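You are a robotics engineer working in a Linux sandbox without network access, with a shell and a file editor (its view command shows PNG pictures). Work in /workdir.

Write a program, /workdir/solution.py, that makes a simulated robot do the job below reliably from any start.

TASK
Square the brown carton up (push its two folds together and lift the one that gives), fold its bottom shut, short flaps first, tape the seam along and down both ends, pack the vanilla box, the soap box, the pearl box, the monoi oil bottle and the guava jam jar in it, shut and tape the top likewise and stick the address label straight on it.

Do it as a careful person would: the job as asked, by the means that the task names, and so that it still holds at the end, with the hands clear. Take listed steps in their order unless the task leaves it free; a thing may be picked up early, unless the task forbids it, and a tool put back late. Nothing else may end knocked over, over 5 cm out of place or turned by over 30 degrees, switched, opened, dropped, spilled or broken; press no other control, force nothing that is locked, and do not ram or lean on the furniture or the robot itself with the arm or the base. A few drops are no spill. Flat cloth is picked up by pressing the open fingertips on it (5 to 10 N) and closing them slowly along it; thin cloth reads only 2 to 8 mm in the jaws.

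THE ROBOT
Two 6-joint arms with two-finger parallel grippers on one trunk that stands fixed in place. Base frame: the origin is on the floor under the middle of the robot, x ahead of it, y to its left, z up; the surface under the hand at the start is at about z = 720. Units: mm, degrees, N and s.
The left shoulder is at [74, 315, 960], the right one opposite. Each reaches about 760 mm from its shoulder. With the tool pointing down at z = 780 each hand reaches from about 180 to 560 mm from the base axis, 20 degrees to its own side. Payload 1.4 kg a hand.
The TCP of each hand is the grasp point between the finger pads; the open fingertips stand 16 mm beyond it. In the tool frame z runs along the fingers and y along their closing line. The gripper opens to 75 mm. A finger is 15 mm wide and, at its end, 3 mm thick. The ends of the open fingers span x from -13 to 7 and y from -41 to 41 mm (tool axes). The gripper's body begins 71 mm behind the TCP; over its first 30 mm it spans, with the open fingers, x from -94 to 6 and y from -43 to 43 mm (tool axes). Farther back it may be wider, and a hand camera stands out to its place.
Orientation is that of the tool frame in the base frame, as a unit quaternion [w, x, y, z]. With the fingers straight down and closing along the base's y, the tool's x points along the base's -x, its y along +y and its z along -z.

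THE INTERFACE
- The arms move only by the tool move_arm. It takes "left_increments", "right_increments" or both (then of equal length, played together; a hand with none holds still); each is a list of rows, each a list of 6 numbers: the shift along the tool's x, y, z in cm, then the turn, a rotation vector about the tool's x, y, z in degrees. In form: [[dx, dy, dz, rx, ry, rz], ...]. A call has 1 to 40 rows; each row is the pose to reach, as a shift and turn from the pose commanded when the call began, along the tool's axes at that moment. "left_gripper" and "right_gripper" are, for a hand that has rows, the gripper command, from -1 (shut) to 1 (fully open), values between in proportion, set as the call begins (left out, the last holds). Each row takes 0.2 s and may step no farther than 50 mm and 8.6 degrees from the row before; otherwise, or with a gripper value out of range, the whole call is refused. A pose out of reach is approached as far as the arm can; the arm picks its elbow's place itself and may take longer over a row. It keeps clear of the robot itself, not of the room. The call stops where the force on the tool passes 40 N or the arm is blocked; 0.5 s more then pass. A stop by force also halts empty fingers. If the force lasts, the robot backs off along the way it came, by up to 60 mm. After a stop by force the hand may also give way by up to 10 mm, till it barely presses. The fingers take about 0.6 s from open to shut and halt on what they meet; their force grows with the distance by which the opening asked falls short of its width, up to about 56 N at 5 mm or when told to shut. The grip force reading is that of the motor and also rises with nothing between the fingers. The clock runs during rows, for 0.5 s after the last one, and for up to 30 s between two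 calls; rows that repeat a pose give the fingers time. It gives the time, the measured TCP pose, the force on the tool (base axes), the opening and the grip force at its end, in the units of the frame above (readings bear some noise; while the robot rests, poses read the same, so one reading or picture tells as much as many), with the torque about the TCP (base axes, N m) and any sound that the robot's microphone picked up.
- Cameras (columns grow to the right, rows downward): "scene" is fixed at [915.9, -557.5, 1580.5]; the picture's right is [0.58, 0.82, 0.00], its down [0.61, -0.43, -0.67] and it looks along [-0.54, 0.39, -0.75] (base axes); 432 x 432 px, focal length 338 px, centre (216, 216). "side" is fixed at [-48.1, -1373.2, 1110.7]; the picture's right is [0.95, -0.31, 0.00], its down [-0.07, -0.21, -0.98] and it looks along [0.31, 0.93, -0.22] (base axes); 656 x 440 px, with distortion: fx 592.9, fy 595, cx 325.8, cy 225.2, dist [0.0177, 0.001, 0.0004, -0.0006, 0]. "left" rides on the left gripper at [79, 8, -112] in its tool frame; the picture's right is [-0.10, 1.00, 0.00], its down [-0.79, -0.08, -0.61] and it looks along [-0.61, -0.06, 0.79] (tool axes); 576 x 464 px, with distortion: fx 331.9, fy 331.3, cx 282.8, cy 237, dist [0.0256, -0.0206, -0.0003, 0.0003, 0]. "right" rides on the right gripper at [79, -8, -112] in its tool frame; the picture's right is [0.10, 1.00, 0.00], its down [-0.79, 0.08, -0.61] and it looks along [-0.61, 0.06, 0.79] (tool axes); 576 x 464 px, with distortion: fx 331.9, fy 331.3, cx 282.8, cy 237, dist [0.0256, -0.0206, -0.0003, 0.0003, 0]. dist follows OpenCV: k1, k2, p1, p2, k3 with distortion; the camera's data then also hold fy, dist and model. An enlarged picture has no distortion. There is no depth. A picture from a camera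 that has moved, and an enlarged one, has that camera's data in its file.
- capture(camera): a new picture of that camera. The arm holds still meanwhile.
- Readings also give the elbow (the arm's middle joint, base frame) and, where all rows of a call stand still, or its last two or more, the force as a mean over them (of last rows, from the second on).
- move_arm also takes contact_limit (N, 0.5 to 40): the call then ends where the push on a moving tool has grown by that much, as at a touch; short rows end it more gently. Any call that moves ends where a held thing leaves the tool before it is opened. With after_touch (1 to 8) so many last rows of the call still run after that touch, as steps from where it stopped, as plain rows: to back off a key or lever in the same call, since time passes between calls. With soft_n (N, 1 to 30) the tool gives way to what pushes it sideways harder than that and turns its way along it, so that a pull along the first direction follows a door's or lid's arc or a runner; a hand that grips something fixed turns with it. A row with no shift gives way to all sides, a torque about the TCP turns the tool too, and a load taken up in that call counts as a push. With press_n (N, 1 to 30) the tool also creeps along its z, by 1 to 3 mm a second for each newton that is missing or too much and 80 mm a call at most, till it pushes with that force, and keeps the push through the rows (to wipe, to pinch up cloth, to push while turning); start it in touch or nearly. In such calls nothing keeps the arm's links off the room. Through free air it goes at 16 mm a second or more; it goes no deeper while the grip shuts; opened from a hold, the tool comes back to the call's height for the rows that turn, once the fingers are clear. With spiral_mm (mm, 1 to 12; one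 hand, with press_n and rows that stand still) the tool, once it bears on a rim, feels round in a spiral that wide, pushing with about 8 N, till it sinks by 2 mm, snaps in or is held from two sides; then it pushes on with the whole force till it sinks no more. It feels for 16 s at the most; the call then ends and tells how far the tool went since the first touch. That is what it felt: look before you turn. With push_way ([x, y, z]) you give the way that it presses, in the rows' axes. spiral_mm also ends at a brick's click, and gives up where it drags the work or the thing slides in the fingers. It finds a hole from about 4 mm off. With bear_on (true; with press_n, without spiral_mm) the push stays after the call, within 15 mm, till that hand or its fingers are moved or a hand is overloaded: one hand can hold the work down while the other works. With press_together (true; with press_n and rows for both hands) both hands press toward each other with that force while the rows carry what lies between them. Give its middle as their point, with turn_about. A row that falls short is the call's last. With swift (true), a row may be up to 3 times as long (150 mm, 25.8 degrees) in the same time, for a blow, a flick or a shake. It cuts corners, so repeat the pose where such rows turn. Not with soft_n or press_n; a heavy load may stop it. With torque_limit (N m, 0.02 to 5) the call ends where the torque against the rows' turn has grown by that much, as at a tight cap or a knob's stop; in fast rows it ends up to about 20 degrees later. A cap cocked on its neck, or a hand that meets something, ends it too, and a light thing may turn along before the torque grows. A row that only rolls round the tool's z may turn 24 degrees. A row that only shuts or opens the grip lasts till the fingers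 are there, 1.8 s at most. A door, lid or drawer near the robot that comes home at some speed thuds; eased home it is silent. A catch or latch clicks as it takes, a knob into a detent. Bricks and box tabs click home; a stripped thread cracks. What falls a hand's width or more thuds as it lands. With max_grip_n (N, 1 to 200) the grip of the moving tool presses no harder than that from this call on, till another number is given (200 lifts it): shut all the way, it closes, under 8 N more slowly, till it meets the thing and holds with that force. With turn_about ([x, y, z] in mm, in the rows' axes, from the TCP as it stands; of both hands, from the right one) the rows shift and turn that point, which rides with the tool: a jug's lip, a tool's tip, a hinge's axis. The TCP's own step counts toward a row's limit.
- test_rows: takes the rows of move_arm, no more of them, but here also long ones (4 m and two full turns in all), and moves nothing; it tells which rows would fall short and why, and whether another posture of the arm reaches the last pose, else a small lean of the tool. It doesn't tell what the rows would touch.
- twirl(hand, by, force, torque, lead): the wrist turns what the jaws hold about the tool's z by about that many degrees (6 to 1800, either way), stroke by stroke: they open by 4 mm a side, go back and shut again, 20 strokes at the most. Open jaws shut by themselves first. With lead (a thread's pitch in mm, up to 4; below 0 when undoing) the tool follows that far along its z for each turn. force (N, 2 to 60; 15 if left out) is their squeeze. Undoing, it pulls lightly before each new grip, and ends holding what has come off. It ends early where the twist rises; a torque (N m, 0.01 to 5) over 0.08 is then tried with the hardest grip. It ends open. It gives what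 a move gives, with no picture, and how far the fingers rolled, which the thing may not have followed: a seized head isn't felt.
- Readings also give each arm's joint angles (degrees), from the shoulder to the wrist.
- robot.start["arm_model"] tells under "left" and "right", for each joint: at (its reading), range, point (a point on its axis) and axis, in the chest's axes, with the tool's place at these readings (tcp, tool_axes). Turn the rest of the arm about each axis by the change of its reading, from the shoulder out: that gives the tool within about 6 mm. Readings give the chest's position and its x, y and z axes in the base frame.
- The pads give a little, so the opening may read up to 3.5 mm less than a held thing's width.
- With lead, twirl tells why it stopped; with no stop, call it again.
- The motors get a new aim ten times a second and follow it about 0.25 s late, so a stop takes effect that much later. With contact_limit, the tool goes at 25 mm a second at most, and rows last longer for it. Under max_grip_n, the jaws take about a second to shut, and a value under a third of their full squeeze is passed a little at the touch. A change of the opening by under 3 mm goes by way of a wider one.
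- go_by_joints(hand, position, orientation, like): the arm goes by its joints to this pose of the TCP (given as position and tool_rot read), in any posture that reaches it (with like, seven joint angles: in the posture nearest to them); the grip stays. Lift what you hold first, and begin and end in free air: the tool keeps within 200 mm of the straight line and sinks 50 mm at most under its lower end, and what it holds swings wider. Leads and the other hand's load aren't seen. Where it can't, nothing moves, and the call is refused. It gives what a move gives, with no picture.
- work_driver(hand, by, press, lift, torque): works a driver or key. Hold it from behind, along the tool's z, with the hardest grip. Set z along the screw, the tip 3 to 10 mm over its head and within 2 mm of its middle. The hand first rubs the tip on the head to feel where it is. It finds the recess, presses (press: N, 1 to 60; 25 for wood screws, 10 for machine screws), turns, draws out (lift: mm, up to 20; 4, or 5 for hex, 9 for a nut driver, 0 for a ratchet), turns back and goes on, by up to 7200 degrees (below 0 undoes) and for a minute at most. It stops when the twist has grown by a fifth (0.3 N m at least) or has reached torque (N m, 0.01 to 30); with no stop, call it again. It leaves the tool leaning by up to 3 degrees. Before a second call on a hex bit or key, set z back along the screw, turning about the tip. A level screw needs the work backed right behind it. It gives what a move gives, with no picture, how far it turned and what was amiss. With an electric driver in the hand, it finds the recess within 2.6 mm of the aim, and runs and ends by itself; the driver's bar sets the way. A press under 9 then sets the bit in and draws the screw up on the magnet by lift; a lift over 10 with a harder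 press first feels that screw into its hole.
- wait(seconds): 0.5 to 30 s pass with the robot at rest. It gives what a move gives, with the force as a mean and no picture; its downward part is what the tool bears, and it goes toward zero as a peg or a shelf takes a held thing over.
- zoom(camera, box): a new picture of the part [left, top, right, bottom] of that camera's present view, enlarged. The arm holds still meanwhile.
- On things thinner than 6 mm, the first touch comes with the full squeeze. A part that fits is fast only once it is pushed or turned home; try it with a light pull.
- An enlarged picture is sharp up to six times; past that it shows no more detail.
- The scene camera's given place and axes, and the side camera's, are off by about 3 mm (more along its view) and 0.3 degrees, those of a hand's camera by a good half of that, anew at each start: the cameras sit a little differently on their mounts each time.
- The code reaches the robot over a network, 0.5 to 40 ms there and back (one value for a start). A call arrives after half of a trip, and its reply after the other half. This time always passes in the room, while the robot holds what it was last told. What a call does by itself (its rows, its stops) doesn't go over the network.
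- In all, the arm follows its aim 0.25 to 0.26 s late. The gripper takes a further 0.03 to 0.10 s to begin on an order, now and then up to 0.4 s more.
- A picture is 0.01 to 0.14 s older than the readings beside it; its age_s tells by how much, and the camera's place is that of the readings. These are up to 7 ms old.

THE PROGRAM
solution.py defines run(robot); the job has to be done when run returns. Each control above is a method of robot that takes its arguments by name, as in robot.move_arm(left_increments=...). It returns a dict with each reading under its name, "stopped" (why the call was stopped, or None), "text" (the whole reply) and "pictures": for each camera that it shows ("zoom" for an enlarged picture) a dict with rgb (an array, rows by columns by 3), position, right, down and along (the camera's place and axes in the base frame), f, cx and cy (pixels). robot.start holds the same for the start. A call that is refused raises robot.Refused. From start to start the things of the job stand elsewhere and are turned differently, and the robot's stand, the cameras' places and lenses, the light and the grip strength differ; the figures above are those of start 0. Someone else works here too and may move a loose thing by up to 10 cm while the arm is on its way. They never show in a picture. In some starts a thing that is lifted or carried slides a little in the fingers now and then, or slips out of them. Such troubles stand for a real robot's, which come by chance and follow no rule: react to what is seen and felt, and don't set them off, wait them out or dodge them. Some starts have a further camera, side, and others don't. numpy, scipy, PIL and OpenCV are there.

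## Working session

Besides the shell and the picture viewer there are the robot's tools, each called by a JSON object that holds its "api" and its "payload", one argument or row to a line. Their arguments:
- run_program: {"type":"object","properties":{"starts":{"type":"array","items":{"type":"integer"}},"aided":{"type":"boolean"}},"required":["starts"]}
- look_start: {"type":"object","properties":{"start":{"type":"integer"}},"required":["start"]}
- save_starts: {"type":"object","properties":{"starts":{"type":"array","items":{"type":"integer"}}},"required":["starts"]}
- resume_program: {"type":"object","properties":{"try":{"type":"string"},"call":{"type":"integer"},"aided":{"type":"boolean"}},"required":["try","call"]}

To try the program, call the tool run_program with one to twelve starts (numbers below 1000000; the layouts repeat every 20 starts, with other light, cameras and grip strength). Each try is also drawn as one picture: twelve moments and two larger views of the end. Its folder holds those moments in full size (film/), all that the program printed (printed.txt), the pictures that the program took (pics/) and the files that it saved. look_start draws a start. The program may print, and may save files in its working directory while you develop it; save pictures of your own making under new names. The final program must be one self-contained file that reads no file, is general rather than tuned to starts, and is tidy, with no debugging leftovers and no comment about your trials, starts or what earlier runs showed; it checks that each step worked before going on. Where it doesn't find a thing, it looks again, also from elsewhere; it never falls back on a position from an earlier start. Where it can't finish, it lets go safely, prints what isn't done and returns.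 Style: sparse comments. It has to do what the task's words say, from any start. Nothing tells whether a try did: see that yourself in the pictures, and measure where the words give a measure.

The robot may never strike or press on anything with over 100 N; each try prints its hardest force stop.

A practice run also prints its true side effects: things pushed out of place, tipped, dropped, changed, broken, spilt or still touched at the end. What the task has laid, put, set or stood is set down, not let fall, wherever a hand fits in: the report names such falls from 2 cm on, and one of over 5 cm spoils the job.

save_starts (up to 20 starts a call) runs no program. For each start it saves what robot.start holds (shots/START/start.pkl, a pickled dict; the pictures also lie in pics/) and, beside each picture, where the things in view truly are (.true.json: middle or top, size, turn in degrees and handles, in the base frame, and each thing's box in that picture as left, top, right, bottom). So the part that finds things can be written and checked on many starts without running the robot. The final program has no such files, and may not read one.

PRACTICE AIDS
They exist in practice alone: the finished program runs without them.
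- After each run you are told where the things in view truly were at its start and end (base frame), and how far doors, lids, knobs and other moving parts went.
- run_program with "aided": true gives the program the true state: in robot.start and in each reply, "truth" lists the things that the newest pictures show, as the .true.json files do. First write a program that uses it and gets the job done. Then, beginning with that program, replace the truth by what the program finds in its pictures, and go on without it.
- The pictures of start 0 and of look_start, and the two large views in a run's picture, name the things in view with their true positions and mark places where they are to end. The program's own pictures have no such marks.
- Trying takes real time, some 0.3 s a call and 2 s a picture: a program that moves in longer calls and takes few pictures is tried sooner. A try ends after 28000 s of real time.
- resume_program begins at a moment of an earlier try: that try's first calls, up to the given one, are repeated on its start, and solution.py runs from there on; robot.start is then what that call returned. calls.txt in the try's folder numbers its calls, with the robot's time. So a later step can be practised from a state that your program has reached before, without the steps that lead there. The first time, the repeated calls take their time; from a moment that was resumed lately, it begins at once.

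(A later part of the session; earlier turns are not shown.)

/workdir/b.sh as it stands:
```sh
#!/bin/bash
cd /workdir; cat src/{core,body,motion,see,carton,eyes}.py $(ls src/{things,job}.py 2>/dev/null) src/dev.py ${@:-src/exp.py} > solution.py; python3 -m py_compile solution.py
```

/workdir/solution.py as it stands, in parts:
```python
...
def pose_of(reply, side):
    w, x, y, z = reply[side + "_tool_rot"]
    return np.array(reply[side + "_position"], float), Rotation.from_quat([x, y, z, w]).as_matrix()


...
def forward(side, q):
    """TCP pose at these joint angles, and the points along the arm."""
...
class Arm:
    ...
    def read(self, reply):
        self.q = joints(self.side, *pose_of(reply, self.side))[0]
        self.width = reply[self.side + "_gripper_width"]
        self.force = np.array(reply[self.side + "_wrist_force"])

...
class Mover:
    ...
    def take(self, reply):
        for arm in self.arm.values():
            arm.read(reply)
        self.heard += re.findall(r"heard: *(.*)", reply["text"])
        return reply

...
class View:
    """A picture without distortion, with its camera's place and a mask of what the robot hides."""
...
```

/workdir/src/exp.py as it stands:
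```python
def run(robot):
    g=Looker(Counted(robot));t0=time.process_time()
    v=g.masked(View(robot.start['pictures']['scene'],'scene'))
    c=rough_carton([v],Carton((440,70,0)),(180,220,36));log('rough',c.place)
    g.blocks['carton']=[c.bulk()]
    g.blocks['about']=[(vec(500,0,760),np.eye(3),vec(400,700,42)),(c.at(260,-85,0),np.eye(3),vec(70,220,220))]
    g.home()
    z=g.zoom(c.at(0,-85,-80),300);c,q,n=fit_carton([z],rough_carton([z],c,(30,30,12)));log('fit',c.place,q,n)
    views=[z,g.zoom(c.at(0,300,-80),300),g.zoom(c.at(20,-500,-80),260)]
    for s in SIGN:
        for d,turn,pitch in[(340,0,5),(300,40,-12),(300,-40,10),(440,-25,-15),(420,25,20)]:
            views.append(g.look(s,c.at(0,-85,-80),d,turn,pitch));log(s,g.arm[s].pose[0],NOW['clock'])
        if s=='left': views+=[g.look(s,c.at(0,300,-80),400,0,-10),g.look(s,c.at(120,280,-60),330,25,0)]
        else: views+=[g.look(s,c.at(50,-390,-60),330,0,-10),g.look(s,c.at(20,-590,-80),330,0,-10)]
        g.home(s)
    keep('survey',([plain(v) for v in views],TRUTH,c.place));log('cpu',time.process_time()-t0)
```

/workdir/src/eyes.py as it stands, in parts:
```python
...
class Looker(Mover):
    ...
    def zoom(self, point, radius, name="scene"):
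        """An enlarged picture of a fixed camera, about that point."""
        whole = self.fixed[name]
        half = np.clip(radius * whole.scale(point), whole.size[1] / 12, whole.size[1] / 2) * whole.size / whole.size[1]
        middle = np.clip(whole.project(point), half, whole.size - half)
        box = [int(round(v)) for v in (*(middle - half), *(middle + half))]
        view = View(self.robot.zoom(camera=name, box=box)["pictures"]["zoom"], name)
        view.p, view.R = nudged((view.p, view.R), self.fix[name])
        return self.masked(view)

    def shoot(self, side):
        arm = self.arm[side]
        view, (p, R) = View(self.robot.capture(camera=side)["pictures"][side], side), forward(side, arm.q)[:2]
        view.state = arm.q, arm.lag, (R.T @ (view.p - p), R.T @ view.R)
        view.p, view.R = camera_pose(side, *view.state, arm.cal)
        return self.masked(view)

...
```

{"api": "run_program", "payload": {
  "starts": [0,3,8,12,16,18],
  "aided": true
}}

```text
start 0: the program crashed; ended at 5 s after 3 calls; force stops 0; side effects: none; picture: runs/042_start0/film.png
truly, at the start (base frame, mm): brown carton middle [405.0, 35.0, 722.0], turned -90.0 degrees; vanilla box middle [488.0, -574.0, 733.0], turned 179.0 degrees; brown carton inside top [355.0, 35.0, 808.0], turned -90.0 degrees; soap box middle [349.0, 301.0, 734.0], turned -39.0 degrees; pearl box middle [313.0, 402.0, 737.0], turned 36.0 degrees; monoi oil bottle middle [242.0, 315.0, 759.0], turned 64.0 degrees; guava jam jar middle [444.0, 419.0, 753.0], turned -56.0 degrees; address label middle [565.0, 295.0, 795.0], turned -90.0 degrees; brown carton back bottom flap middle [306.0, -135.0, 732.0], turned to 0.0 degrees (shut 90.0, open 0.0); brown carton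 front bottom flap middle [306.0, 35.0, 722.0], turned to 0.0 degrees (shut 90.0, open 0.0); brown carton right bottom flap middle [310.0, -170.0, 725.0], turned to -0.0 degrees (shut 90.0, open 0.0); brown carton left bottom flap middle [310.0, 70.0, 729.0], turned to 0.0 degrees (shut 90.0, open 0.0); brown carton back wall middle [405.0, -135.0, 732.0], turned to 178.0 degrees (shut 90.0, open 0.0); brown carton right wall middle [405.0, -170.0, 725.0], turned to 2.0 degrees (shut 90.0, open 0.0); brown carton left wall middle [405.0, 70.0, 729.0], turned to 2.0 degrees (shut 90.0, open 0.0); brown carton back top flap middle [504.0, -135.0, 732.0], turned to 0.0 degrees (shut 90.0, open 0.0)
truly, at the end (base frame, mm): brown carton middle [405.0, 35.0, 722.0], turned -90.0 degrees; vanilla box middle [488.0, -574.0, 733.0], turned 179.0 degrees; brown carton inside top [355.0, 35.0, 808.0], turned -90.0 degrees; soap box middle [349.0, 301.0, 734.0], turned -39.0 degrees; pearl box middle [313.0, 402.0, 737.0], turned 36.0 degrees; monoi oil bottle middle [242.0, 315.0, 759.0], turned 64.0 degrees; guava jam jar middle [444.0, 419.0, 753.0], turned -56.0 degrees; address label middle [565.0, 295.0, 795.0], turned -90.0 degrees; blue tape gun middle [424.0, -371.0, 749.0], turned 10.0 degrees; brown carton right bottom flap middle [310.0, -170.0, 725.0], turned to -0.0 degrees (shut 90.0, open 0.0); brown carton back bottom flap middle [306.0, -135.0, 732.0], turned to 0.0 degrees (shut 90.0, open 0.0)
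truly, parts that move: brown carton back bottom flap turns from 90 (shut) to 0 (open) degrees: 0 at the start, 0 to 0 on the way, 0 at the end; brown carton front bottom flap turns from 90 (shut) to 0 (open) degrees: 0 at the start, 0 to 0 on the way, 0 at the end; brown carton right bottom flap turns from 90 (shut) to 0 (open) degrees: -0 at the start, -0 to -0 on the way, -0 at the end; brown carton left bottom flap turns from 90 (shut) to 0 (open) degrees: 0 at the start, 0 to 0 on the way, 0 at the end; brown carton back wall turns from 90 (shut) to 0 (open) degrees: 178 at the start, 178 to 178 on the way, 178 at the end; brown carton right wall turns from 90 (shut) to 0 (open) degrees: 2 at the start, 2 to 2 on the way, 2 at the end; brown carton left wall turns from 90 (shut) to 0 (open) degrees: 2 at the start, 2 to 2 on the way, 2 at the end; brown carton back top flap turns from 90 (shut) to 0 (open) degrees: 0 at the start, 0 to 0 on the way, 0 at the end
Traceback (most recent call last):
  File "solution.py", line 918, in run
    z=g.zoom(c.at(0,-85,-80),300);c,q,n=fit_carton([z],rough_carton([z],c,(30,30,12)));log('fit',c.place,q,n)
  File "solution.py", line 814, in zoom
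    view = View(self.take(self.robot.zoom(camera=name, box=box))["pictures"]["zoom"], name)
                ~~~~~~~~~^^^^^^^^^^^^^^^^^^^^^^^^^^^^^^^^^^^^^^^
  File "solution.py", line 305, in take
    arm.read(reply)
    ~~~~~~~~^^^^^^^
  File "solution.py", line 256, in read
    self.q = joints(self.side, *pose_of(reply, self.side))[0]
                                ~~~~~~~^^^^^^^^^^^^^^^^^^
  File "solution.py", line 104, in pose_of
    w, x, y, z = reply[side + "_tool_rot"]
                 ~~~~~^^^^^^^^^^^^^^^^^^^^
KeyError: 'left_tool_rot'

start 3: the program crashed; ended at 5 s after 3 calls; force stops 0; side effects: none; picture: runs/042_start3/film.png
truly, at the start (base frame, mm): brown carton middle [491.0, 6.0, 722.0], turned -87.0 degrees; vanilla box middle [696.0, -559.0, 733.0], turned -4.0 degrees; brown carton inside top [442.0, 4.0, 808.0], turned -87.0 degrees; soap box middle [597.0, 310.0, 734.0], turned 3.0 degrees; pearl box middle [504.0, 431.0, 737.0], turned -10.0 degrees; monoi oil bottle middle [561.0, 198.0, 759.0], turned -173.0 degrees; guava jam jar middle [427.0, 403.0, 753.0], turned -156.0 degrees; address label middle [700.0, 337.0, 795.0], turned -106.0 degrees; brown carton front bottom flap middle [393.0, 2.0, 722.0], turned to 0.0 degrees (shut 90.0, open 0.0); brown carton left bottom flap middle [395.0, 37.0, 729.0], turned to 0.0 degrees (shut 90.0, open 0.0); brown carton back bottom flap middle [400.0, -168.0, 732.0], turned to 0.0 degrees (shut 90.0, open 0.0); brown carton right bottom flap middle [406.0, -203.0, 725.0], turned to -0.0 degrees (shut 90.0, open 0.0); brown carton left wall middle [490.0, 41.0, 729.0], turned to 2.0 degrees (shut 90.0, open 0.0); brown carton back wall middle [499.0, -163.0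, 732.0], turned to 178.0 degrees (shut 90.0, open 0.0); brown carton right wall middle [500.0, -199.0, 725.0], turned to 2.0 degrees (shut 90.0, open 0.0); brown carton left top flap middle [585.0, 46.0, 729.0], turned to 0.0 degrees (shut 90.0, open 0.0)
truly, at the end (base frame, mm): brown carton middle [491.0, 6.0, 722.0], turned -87.0 degrees; vanilla box middle [696.0, -559.0, 733.0], turned -4.0 degrees; brown carton inside top [442.0, 4.0, 808.0], turned -87.0 degrees; soap box middle [597.0, 310.0, 734.0], turned 3.0 degrees; pearl box middle [504.0, 431.0, 737.0], turned -10.0 degrees; monoi oil bottle middle [561.0, 198.0, 759.0], turned -173.0 degrees; guava jam jar middle [427.0, 403.0, 753.0], turned -156.0 degrees; address label middle [700.0, 337.0, 795.0], turned -106.0 degrees; brown carton right bottom flap middle [406.0, -203.0, 725.0], turned to -0.0 degrees (shut 90.0, open 0.0)
truly, parts that move: brown carton front bottom flap turns from 90 (shut) to 0 (open) degrees: 0 at the start, 0 to 0 on the way, 0 at the end; brown carton left bottom flap turns from 90 (shut) to 0 (open) degrees: 0 at the start, 0 to 0 on the way, 0 at the end; brown carton back bottom flap turns from 90 (shut) to 0 (open) degrees: 0 at the start, 0 to 0 on the way, 0 at the end; brown carton right bottom flap turns from 90 (shut) to 0 (open) degrees: -0 at the start, -0 to -0 on the way, -0 at the end; brown carton left wall turns from 90 (shut) to 0 (open) degrees: 2 at the start, 2 to 2 on the way, 2 at the end; brown carton back wall turns from 90 (shut) to 0 (open) degrees: 178 at the start, 178 to 178 on the way, 178 at the end; brown carton right wall turns from 90 (shut) to 0 (open) degrees: 2 at the start, 2 to 2 on the way, 2 at the end; brown carton left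 top flap turns from 90 (shut) to 0 (open) degrees: 0 at the start, 0 to 0 on the way, 0 at the end
Traceback (most recent call last):
  File "solution.py", line 918, in run
    z=g.zoom(c.at(0,-85,-80),300);c,q,n=fit_carton([z],rough_carton([z],c,(30,30,12)));log('fit',c.place,q,n)
  File "solution.py", line 814, in zoom
    view = View(self.take(self.robot.zoom(camera=name, box=box))["pictures"]["zoom"], name)
                ~~~~~~~~~^^^^^^^^^^^^^^^^^^^^^^^^^^^^^^^^^^^^^^^
  File "solution.py", line 305, in take
    arm.read(reply)
    ~~~~~~~~^^^^^^^
  File "solution.py", line 256, in read
    self.q = joints(self.side, *pose_of(reply, self.side))[0]
                                ~~~~~~~^^^^^^^^^^^^^^^^^^
  File "solution.py", line 104, in pose_of
    w, x, y, z = reply[side + "_tool_rot"]
                 ~~~~~^^^^^^^^^^^^^^^^^^^^
KeyError: 'left_tool_rot'

start 8: the program crashed; ended at 6 s after 3 calls; force stops 0; side effects: none; picture: runs/042_start8/film.png
truly, at the start (base frame, mm): brown carton middle [493.0, 56.0, 722.0], turned -88.0 degrees; vanilla box middle [610.0, -491.0, 733.0], turned -177.0 degrees; brown carton inside top [443.0, 54.0, 808.0], turned -88.0 degrees; soap box middle [657.0, 409.0, 734.0], turned -17.0 degrees; pearl box middle [477.0, 435.0, 737.0], turned -83.0 degrees; monoi oil bottle middle [482.0, 234.0, 759.0], turned 141.0 degrees; guava jam jar middle [554.0, 322.0, 753.0], turned 82.0 degrees; address label middle [758.0, 367.0, 795.0], turned -92.0 degrees; brown carton back bottom flap middle [401.0, -117.0, 732.0], turned to 0.0 degrees (shut 90.0, open 0.0); brown carton front bottom flap middle [394.0, 52.0, 722.0], turned to 0.0 degrees (shut 90.0, open 0.0); brown carton left bottom flap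 middle [396.0, 88.0, 729.0], turned to 0.0 degrees (shut 90.0, open 0.0); brown carton back wall middle [500.0, -113.0, 732.0], turned to 178.0 degrees (shut 90.0, open 0.0); brown carton left wall middle [491.0, 92.0, 729.0], turned to 2.0 degrees (shut 90.0, open 0.0); brown carton back top flap middle [599.0, -109.0, 732.0], turned to 0.0 degrees (shut 90.0, open 0.0); brown carton front top flap middle [592.0, 61.0, 722.0], turned to 0.0 degrees (shut 90.0, open 0.0); brown carton left top flap middle [586.0, 95.0, 729.0], turned to 0.0 degrees (shut 90.0, open 0.0)
truly, at the end (base frame, mm): brown carton middle [493.0, 56.0, 722.0], turned -88.0 degrees; vanilla box middle [610.0, -491.0, 733.0], turned -177.0 degrees; brown carton inside top [443.0, 54.0, 808.0], turned -88.0 degrees; soap box middle [657.0, 409.0, 734.0], turned -17.0 degrees; pearl box middle [477.0, 435.0, 737.0], turned -83.0 degrees; monoi oil bottle middle [482.0, 234.0, 759.0], turned 141.0 degrees; guava jam jar middle [554.0, 322.0, 753.0], turned 82.0 degrees; address label middle [758.0, 367.0, 795.0], turned -92.0 degrees
truly, parts that move: brown carton back bottom flap turns from 90 (shut) to 0 (open) degrees: 0 at the start, 0 to 0 on the way, 0 at the end; brown carton front bottom flap turns from 90 (shut) to 0 (open) degrees: 0 at the start, 0 to 0 on the way, 0 at the end; brown carton left bottom flap turns from 90 (shut) to 0 (open) degrees: 0 at the start, 0 to 0 on the way, 0 at the end; brown carton back wall turns from 90 (shut) to 0 (open) degrees: 178 at the start, 178 to 178 on the way, 178 at the end; brown carton left wall turns from 90 (shut) to 0 (open) degrees: 2 at the start, 2 to 2 on the way, 2 at the end; brown carton back top flap turns from 90 (shut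) to 0 (open) degrees: 0 at the start, 0 to 0 on the way, 0 at the end; brown carton front top flap turns from 90 (shut) to 0 (open) degrees: 0 at the start, 0 to 0 on the way, 0 at the end; brown carton left top flap turns from 90 (shut) to 0 (open) degrees: 0 at the start, 0 to 0 on the way, 0 at the end
Traceback (most recent call last):
  File "solution.py", line 918, in run
    z=g.zoom(c.at(0,-85,-80),300);c,q,n=fit_carton([z],rough_carton([z],c,(30,30,12)));log('fit',c.place,q,n)
  File "solution.py", line 814, in zoom
    view = View(self.take(self.robot.zoom(camera=name, box=box))["pictures"]["zoom"], name)
                ~~~~~~~~~^^^^^^^^^^^^^^^^^^^^^^^^^^^^^^^^^^^^^^^
  File "solution.py", line 305, in take
    arm.read(reply)
    ~~~~~~~~^^^^^^^
  File "solution.py", line 256, in read
    self.q = joints(self.side, *pose_of(reply, self.side))[0]
                                ~~~~~~~^^^^^^^^^^^^^^^^^^
  File "solution.py", line 104, in pose_of
    w, x, y, z = reply[side + "_tool_rot"]
                 ~~~~~^^^^^^^^^^^^^^^^^^^^
KeyError: 'left_tool_rot'

start 12: the program crashed; ended at 5 s after 3 calls; force stops 0; side effects: none; picture: runs/042_start12/film.png
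truly, at the start (base frame, mm): brown carton middle [526.0, 164.0, 722.0], turned -86.0 degrees; vanilla box middle [695.0, -404.0, 733.0], turned -11.0 degrees; brown carton inside top [476.0, 161.0, 808.0], turned -86.0 degrees; soap box middle [402.0, 373.0, 734.0], turned -72.0 degrees; pearl box middle [525.0, 455.0, 737.0], turned -62.0 degrees; monoi oil bottle middle [633.0, 560.0, 759.0], turned 39.0 degrees; guava jam jar middle [458.0, 541.0, 753.0], turned 1.0 degrees; address label middle [666.0, 385.0, 795.0], turned -82.0 degrees; brown carton back bottom flap middle [438.0, -12.0, 732.0], turned to 0.0 degrees (shut 90.0, open 0.0); brown carton right bottom flap middle [445.0, -47.0, 725.0], turned to -0.0 degrees (shut 90.0, open 0.0); brown carton front bottom flap middle [427.0, 158.0, 722.0], turned to 0.0 degrees (shut 90.0, open 0.0); brown carton left bottom flap middle [429.0, 193.0, 729.0], turned to 0.0 degrees (shut 90.0, open 0.0); brown carton back wall middle [537.0, -5.0, 732.0], turned to 178.0 degrees (shut 90.0, open 0.0); brown carton left wall middle [524.0, 199.0, 729.0], turned to 2.0 degrees (shut 90.0, open 0.0); label feeder middle [692.0, 388.0, 757.0], turned -82.0 degrees; brown carton back top flap middle [636.0, 1.0, 732.0], turned to 0.0 degrees (shut 90.0, open 0.0)
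truly, at the end (base frame, mm): brown carton middle [526.0, 164.0, 722.0], turned -86.0 degrees; vanilla box middle [695.0, -404.0, 733.0], turned -11.0 degrees; brown carton inside top [476.0, 161.0, 808.0], turned -86.0 degrees; soap box middle [402.0, 373.0, 734.0], turned -72.0 degrees; pearl box middle [525.0, 455.0, 737.0], turned -62.0 degrees; monoi oil bottle middle [633.0, 560.0, 759.0], turned 39.0 degrees; guava jam jar middle [458.0, 541.0, 753.0], turned 1.0 degrees; address label middle [666.0, 385.0, 795.0], turned -82.0 degrees
truly, parts that move: brown carton back bottom flap turns from 90 (shut) to 0 (open) degrees: 0 at the start, 0 to 0 on the way, 0 at the end; brown carton right bottom flap turns from 90 (shut) to 0 (open) degrees: -0 at the start, -0 to -0 on the way, -0 at the end; brown carton front bottom flap turns from 90 (shut) to 0 (open) degrees: 0 at the start, 0 to 0 on the way, 0 at the end; brown carton left bottom flap turns from 90 (shut) to 0 (open) degrees: 0 at the start, 0 to 0 on the way, 0 at the end; brown carton back wall turns from 90 (shut) to 0 (open) degrees: 178 at the start, 178 to 178 on the way, 178 at the end; brown carton left wall turns from 90 (shut) to 0 (open) degrees: 2 at the start, 2 to 2 on the way, 2 at the end; brown carton back top flap turns from 90 (shut) to 0 (open) degrees: 0 at the start, 0 to 0 on the way, 0 at the end
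Traceback (most recent call last):
  File "solution.py", line 918, in run
    z=g.zoom(c.at(0,-85,-80),300);c,q,n=fit_carton([z],rough_carton([z],c,(30,30,12)));log('fit',c.place,q,n)
  File "solution.py", line 814, in zoom
    view = View(self.take(self.robot.zoom(camera=name, box=box))["pictures"]["zoom"], name)
                ~~~~~~~~~^^^^^^^^^^^^^^^^^^^^^^^^^^^^^^^^^^^^^^^
  File "solution.py", line 305, in take
    arm.read(reply)
    ~~~~~~~~^^^^^^^
  File "solution.py", line 256, in read
    self.q = joints(self.side, *pose_of(reply, self.side))[0]
                                ~~~~~~~^^^^^^^^^^^^^^^^^^
  File "solution.py", line 104, in pose_of
    w, x, y, z = reply[side + "_tool_rot"]
                 ~~~~~^^^^^^^^^^^^^^^^^^^^
KeyError: 'left_tool_rot'

start 16: the program crashed; ended at 4 s after 3 calls; force stops 0; side effects: none; picture: runs/042_start16/film.png
truly, at the start (base frame, mm): brown carton middle [419.0, 83.0, 722.0], turned -75.0 degrees; vanilla box middle [449.0, -514.0, 733.0], turned 174.0 degrees; brown carton inside top [371.0, 71.0, 808.0], turned -75.0 degrees; soap box middle [415.0, 277.0, 734.0], turned 32.0 degrees; pearl box middle [507.0, 471.0, 737.0], turned 108.0 degrees; monoi oil bottle middle [341.0, 410.0, 759.0], turned -64.0 degrees; guava jam jar middle [327.0, 326.0, 753.0], turned 104.0 degrees; address label middle [614.0, 391.0, 795.0], turned -112.0 degrees; blue tape gun middle [474.0, -286.0, 749.0], turned 5.0 degrees; brown carton left wall middle [410.0, 117.0, 729.0], turned to 2.0 degrees (shut 90.0, open 0.0); brown carton left bottom flap middle [319.0, 93.0, 729.0], turned to 0.0 degrees (shut 90.0, open 0.0); brown carton right bottom flap middle [379.0, -139.0, 725.0], turned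 to -0.0 degrees (shut 90.0, open 0.0); brown carton left top flap middle [502.0, 141.0, 729.0], turned to 0.0 degrees (shut 90.0, open 0.0); brown carton back bottom flap middle [367.0, -106.0, 732.0], turned to 0.0 degrees (shut 90.0, open 0.0); brown carton front bottom flap middle [324.0, 58.0, 722.0], turned to 0.0 degrees (shut 90.0, open 0.0); brown carton front top flap middle [515.0, 108.0, 722.0], turned to 0.0 degrees (shut 90.0, open 0.0)
truly, at the end (base frame, mm): brown carton middle [419.0, 83.0, 722.0], turned -75.0 degrees; vanilla box middle [449.0, -514.0, 733.0], turned 174.0 degrees; brown carton inside top [371.0, 71.0, 808.0], turned -75.0 degrees; soap box middle [415.0, 277.0, 734.0], turned 32.0 degrees; pearl box middle [507.0, 471.0, 737.0], turned 108.0 degrees; monoi oil bottle middle [341.0, 410.0, 759.0], turned -64.0 degrees; guava jam jar middle [327.0, 326.0, 753.0], turned 104.0 degrees; address label middle [614.0, 391.0, 795.0], turned -112.0 degrees; blue tape gun middle [474.0, -286.0, 749.0], turned 5.0 degrees
truly, parts that move: brown carton left wall turns from 90 (shut) to 0 (open) degrees: 2 at the start, 2 to 2 on the way, 2 at the end; brown carton left bottom flap turns from 90 (shut) to 0 (open) degrees: 0 at the start, 0 to 0 on the way, 0 at the end; brown carton right bottom flap turns from 90 (shut) to 0 (open) degrees: -0 at the start, -0 to -0 on the way, -0 at the end; brown carton left top flap turns from 90 (shut) to 0 (open) degrees: 0 at the start, 0 to 0 on the way, 0 at the end; brown carton back bottom flap turns from 90 (shut) to 0 (open) degrees: 0 at the start, 0 to 0 on the way, 0 at the end; brown carton front bottom flap turns from 90 (shut) to 0 (open) degrees: 0 at the start, 0 to 0 on the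 way, 0 at the end; brown carton front top flap turns from 90 (shut) to 0 (open) degrees: 0 at the start, 0 to 0 on the way, 0 at the end
Traceback (most recent call last):
  File "solution.py", line 918, in run
    z=g.zoom(c.at(0,-85,-80),300);c,q,n=fit_carton([z],rough_carton([z],c,(30,30,12)));log('fit',c.place,q,n)
  File "solution.py", line 814, in zoom
    view = View(self.take(self.robot.zoom(camera=name, box=box))["pictures"]["zoom"], name)
                ~~~~~~~~~^^^^^^^^^^^^^^^^^^^^^^^^^^^^^^^^^^^^^^^
  File "solution.py", line 305, in take
    arm.read(reply)
    ~~~~~~~~^^^^^^^
  File "solution.py", line 256, in read
    self.q = joints(self.side, *pose_of(reply, self.side))[0]
                                ~~~~~~~^^^^^^^^^^^^^^^^^^
  File "solution.py", line 104, in pose_of
    w, x, y, z = reply[side + "_tool_rot"]
                 ~~~~~^^^^^^^^^^^^^^^^^^^^
KeyError: 'left_tool_rot'

start 18: the program crashed; ended at 4 s after 3 calls; force stops 0; side effects: none; picture: runs/042_start18/film.png
truly, at the start (base frame, mm): brown carton middle [417.0, 116.0, 722.0], turned -111.0 degrees; vanilla box middle [309.0, -454.0, 733.0], turned 77.0 degrees; brown carton inside top [371.0, 134.0, 808.0], turned -111.0 degrees; soap box middle [356.0, 349.0, 734.0], turned 100.0 degrees; pearl box middle [460.0, 411.0, 737.0], turned 33.0 degrees; monoi oil bottle middle [282.0, 317.0, 759.0], turned -46.0 degrees; guava jam jar middle [297.0, 518.0, 753.0], turned -67.0 degrees; address label middle [593.0, 430.0, 795.0], turned -120.0 degrees; blue tape gun middle [426.0, -286.0, 749.0], turned 4.0 degrees; brown carton right top flap middle [434.0, -109.0, 725.0], turned to -0.0 degrees (shut 90.0, open 0.0); brown carton right wall middle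 [345.0, -76.0, 725.0], turned to 2.0 degrees (shut 90.0, open 0.0); brown carton back top flap middle [450.0, -77.0, 732.0], turned to 0.0 degrees (shut 90.0, open 0.0); brown carton back wall middle [357.0, -43.0, 732.0], turned to 178.0 degrees (shut 90.0, open 0.0); brown carton right bottom flap middle [256.0, -42.0, 725.0], turned to -0.0 degrees (shut 90.0, open 0.0); brown carton back bottom flap middle [265.0, -8.0, 732.0], turned to 0.0 degrees (shut 90.0, open 0.0); brown carton left bottom flap middle [340.0, 183.0, 729.0], turned to 0.0 degrees (shut 90.0, open 0.0)
truly, at the end (base frame, mm): brown carton middle [417.0, 116.0, 722.0], turned -111.0 degrees; vanilla box middle [309.0, -454.0, 733.0], turned 77.0 degrees; brown carton inside top [371.0, 134.0, 808.0], turned -111.0 degrees; soap box middle [356.0, 349.0, 734.0], turned 100.0 degrees; pearl box middle [460.0, 411.0, 737.0], turned 33.0 degrees; monoi oil bottle middle [282.0, 317.0, 759.0], turned -46.0 degrees; guava jam jar middle [297.0, 518.0, 753.0], turned -67.0 degrees; address label middle [593.0, 430.0, 795.0], turned -120.0 degrees; blue tape gun middle [426.0, -286.0, 749.0], turned 4.0 degrees; brown carton left bottom flap middle [340.0, 183.0, 729.0], turned to 0.0 degrees (shut 90.0, open 0.0); red tea towel middle [405.0, -769.0, 744.0]; brown carton front bottom flap middle [324.0, 151.0, 722.0], turned to 0.0 degrees (shut 90.0, open 0.0)
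truly, parts that move: brown carton right top flap turns from 90 (shut) to 0 (open) degrees: -0 at the start, -0 to -0 on the way, -0 at the end; brown carton right wall turns from 90 (shut) to 0 (open) degrees: 2 at the start, 2 to 2 on the way, 2 at the end; brown carton back top flap turns from 90 (shut) to 0 (open) degrees: 0 at the start, 0 to 0 on the way, 0 at the end; brown carton back wall turns from 90 (shut) to 0 (open) degrees: 178 at the start, 178 to 178 on the way, 178 at the end; brown carton right bottom flap turns from 90 (shut) to 0 (open) degrees: -0 at the start, -0 to -0 on the way, -0 at the end; brown carton back bottom flap turns from 90 (shut) to 0 (open) degrees: 0 at the start, 0 to 0 on the way, 0 at the end; brown carton left bottom flap turns from 90 (shut) to 0 (open) degrees: 0 at the start, 0 to 0 on the way, 0 at the end; brown carton front bottom flap turns from 90 (shut) to 0 (open) degrees: 0 at the start, 0 to 0 on the way, 0 at the end
Traceback (most recent call last):
  File "solution.py", line 918, in run
    z=g.zoom(c.at(0,-85,-80),300);c,q,n=fit_carton([z],rough_carton([z],c,(30,30,12)));log('fit',c.place,q,n)
  File "solution.py", line 814, in zoom
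    view = View(self.take(self.robot.zoom(camera=name, box=box))["pictures"]["zoom"], name)
                ~~~~~~~~~^^^^^^^^^^^^^^^^^^^^^^^^^^^^^^^^^^^^^^^
  File "solution.py", line 305, in take
    arm.read(reply)
    ~~~~~~~~^^^^^^^
  File "solution.py", line 256, in read
    self.q = joints(self.side, *pose_of(reply, self.side))[0]
                                ~~~~~~~^^^^^^^^^^^^^^^^^^
  File "solution.py", line 104, in pose_of
    w, x, y, z = reply[side + "_tool_rot"]
                 ~~~~~^^^^^^^^^^^^^^^^^^^^
KeyError: 'left_tool_rot'
```

```bash
cd /workdir; tail -n 30 runs/042_start12/log.txt; grep -h -e '!' -e cpu runs/042*/log.txt | cut -c1-200; du -sh runs/042_start0; df -h . | tail -1
```

```text
rough [517.  166.2   4.5]
6.0M	runs/042_start0
/dev/vda        252G  1.8G   80G   3% /
```

```bash
cd /workdir
python3 - <<'E'
s=open('src/eyes.py').read()
s=s.replace('View(self.take(self.robot.zoom(camera=name, box=box))["pictures"]["zoom"], name)','View(self.robot.zoom(camera=name, box=box)["pictures"]["zoom"], name)')
s=s.replace('''        reply = self.take(self.robot.capture(camera=side))
        view, (p, R) = View(reply["pictures"][side], side), pose_of(reply, side)
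''','''        view, (p, R) = View(self.robot.capture(camera=side)["pictures"][side], side), forward(side, arm.q)[:2]
''')
open('src/eyes.py','w').write(s)
E
./b.sh; grep -c . solution.py; cat runs/042_start0/calls.txt | cut -c1-200; cat shots/0/pics/000_left.json
```

```text
729
1 2.1 s move_arm
2 4.9 s move_arm
3 4.9 s zoom
{"position": [131.6, 521.0, 1123.0], "right": [0.0953, 0.9953, 0.012], "down": [0.7947, -0.0833, 0.6013], "along": [0.5995, -0.0478, -0.799], "f": 331.9, "cx": 282.8, "cy": 237.0, "fy": 331.3, "dist": [0.0256, -0.0206, -0.0003, 0.0003, 0], "model": "radial", "age_s": 0.038}
```

{"api": "run_program", "payload": {
  "starts": [0],
  "aided": true
}}

```text
start 0: the program ran to its end; ended at 60 s after 49 calls; force stops 0; side effects: none; picture: runs/043_start0/film.png
truly, at the start (base frame, mm): brown carton middle [405.0, 35.0, 722.0], turned -90.0 degrees; vanilla box middle [488.0, -574.0, 733.0], turned 179.0 degrees; brown carton inside top [355.0, 35.0, 808.0], turned -90.0 degrees; soap box middle [349.0, 301.0, 734.0], turned -39.0 degrees; pearl box middle [313.0, 402.0, 737.0], turned 36.0 degrees; monoi oil bottle middle [242.0, 315.0, 759.0], turned 64.0 degrees; guava jam jar middle [444.0, 419.0, 753.0], turned -56.0 degrees; address label middle [565.0, 295.0, 795.0], turned -90.0 degrees; brown carton back bottom flap middle [306.0, -135.0, 732.0], turned to 0.0 degrees (shut 90.0, open 0.0); brown carton front bottom flap middle [306.0, 35.0, 722.0], turned to 0.0 degrees (shut 90.0, open 0.0); brown carton right bottom flap middle [310.0, -170.0, 725.0], turned to -0.0 degrees (shut 90.0, open 0.0); brown carton left bottom flap middle [310.0, 70.0, 729.0], turned to 0.0 degrees (shut 90.0, open 0.0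); brown carton back wall middle [405.0, -135.0, 732.0], turned to 178.0 degrees (shut 90.0, open 0.0); brown carton right wall middle [405.0, -170.0, 725.0], turned to 2.0 degrees (shut 90.0, open 0.0); brown carton left wall middle [405.0, 70.0, 729.0], turned to 2.0 degrees (shut 90.0, open 0.0); brown carton back top flap middle [504.0, -135.0, 732.0], turned to 0.0 degrees (shut 90.0, open 0.0)
truly, at the end (base frame, mm): vanilla box middle [488.0, -574.0, 733.0], turned 179.0 degrees; brown carton inside top [355.0, 35.0, 808.0], turned -90.0 degrees; soap box middle [349.0, 301.0, 734.0], turned -39.0 degrees; pearl box middle [313.0, 402.0, 737.0], turned 36.0 degrees; monoi oil bottle middle [242.0, 315.0, 759.0], turned 64.0 degrees; guava jam jar middle [444.0, 419.0, 753.0], turned -56.0 degrees; address label middle [565.0, 295.0, 795.0], turned -90.0 degrees; blue tape gun middle [424.0, -371.0, 749.0], turned 10.0 degrees; brown carton right bottom flap middle [310.0, -170.0, 725.0], turned to -0.0 degrees (shut 90.0, open 0.0); brown carton back bottom flap middle [306.0, -135.0, 732.0], turned to 0.0 degrees (shut 90.0, open 0.0)
truly, parts that move: brown carton back bottom flap turns from 90 (shut) to 0 (open) degrees: 0 at the start, 0 to 0 on the way, 0 at the end; brown carton front bottom flap turns from 90 (shut) to 0 (open) degrees: 0 at the start, 0 to 0 on the way, 0 at the end; brown carton right bottom flap turns from 90 (shut) to 0 (open) degrees: -0 at the start, -0 to -0 on the way, -0 at the end; brown carton left bottom flap turns from 90 (shut) to 0 (open) degrees: 0 at the start, 0 to 0 on the way, 0 at the end; brown carton back wall turns from 90 (shut) to 0 (open) degrees: 178 at the start, 178 to 178 on the way, 178 at the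 end; brown carton right wall turns from 90 (shut) to 0 (open) degrees: 2 at the start, 2 to 2 on the way, 2 at the end; brown carton left wall turns from 90 (shut) to 0 (open) degrees: 2 at the start, 2 to 2 on the way, 2 at the end; brown carton back top flap turns from 90 (shut) to 0 (open) degrees: 0 at the start, 0 to 0 on the way, 0 at the end
```

```bash
cd /workdir; cat $(ls -d runs/* | tail -1)/log.txt | cut -c1-200
```

```text
rough [402.7  29.2   0. ]
fit [401.8  30.8  -0.3] 0.9444444444444444 119
left [332.9  20.9 915. ] 9.2
left [337.8 -44.6 887.8] 12.0
left [399.4   0.1 891.3] 17.2
left [339.   34.4 970.5] 20.5
left [255.3  11.8 965.4] 23.1
right [354.3 -93.4 930.9] 35.0
right [398.6 -83.4 898.5] 37.8
right [343.3 -53.4 886.3] 43.0
right [296.9 -79.2 973.4] 45.2
right [ 326.4 -199.4  966.7] 49.1
cpu 2.7456889589999998
```

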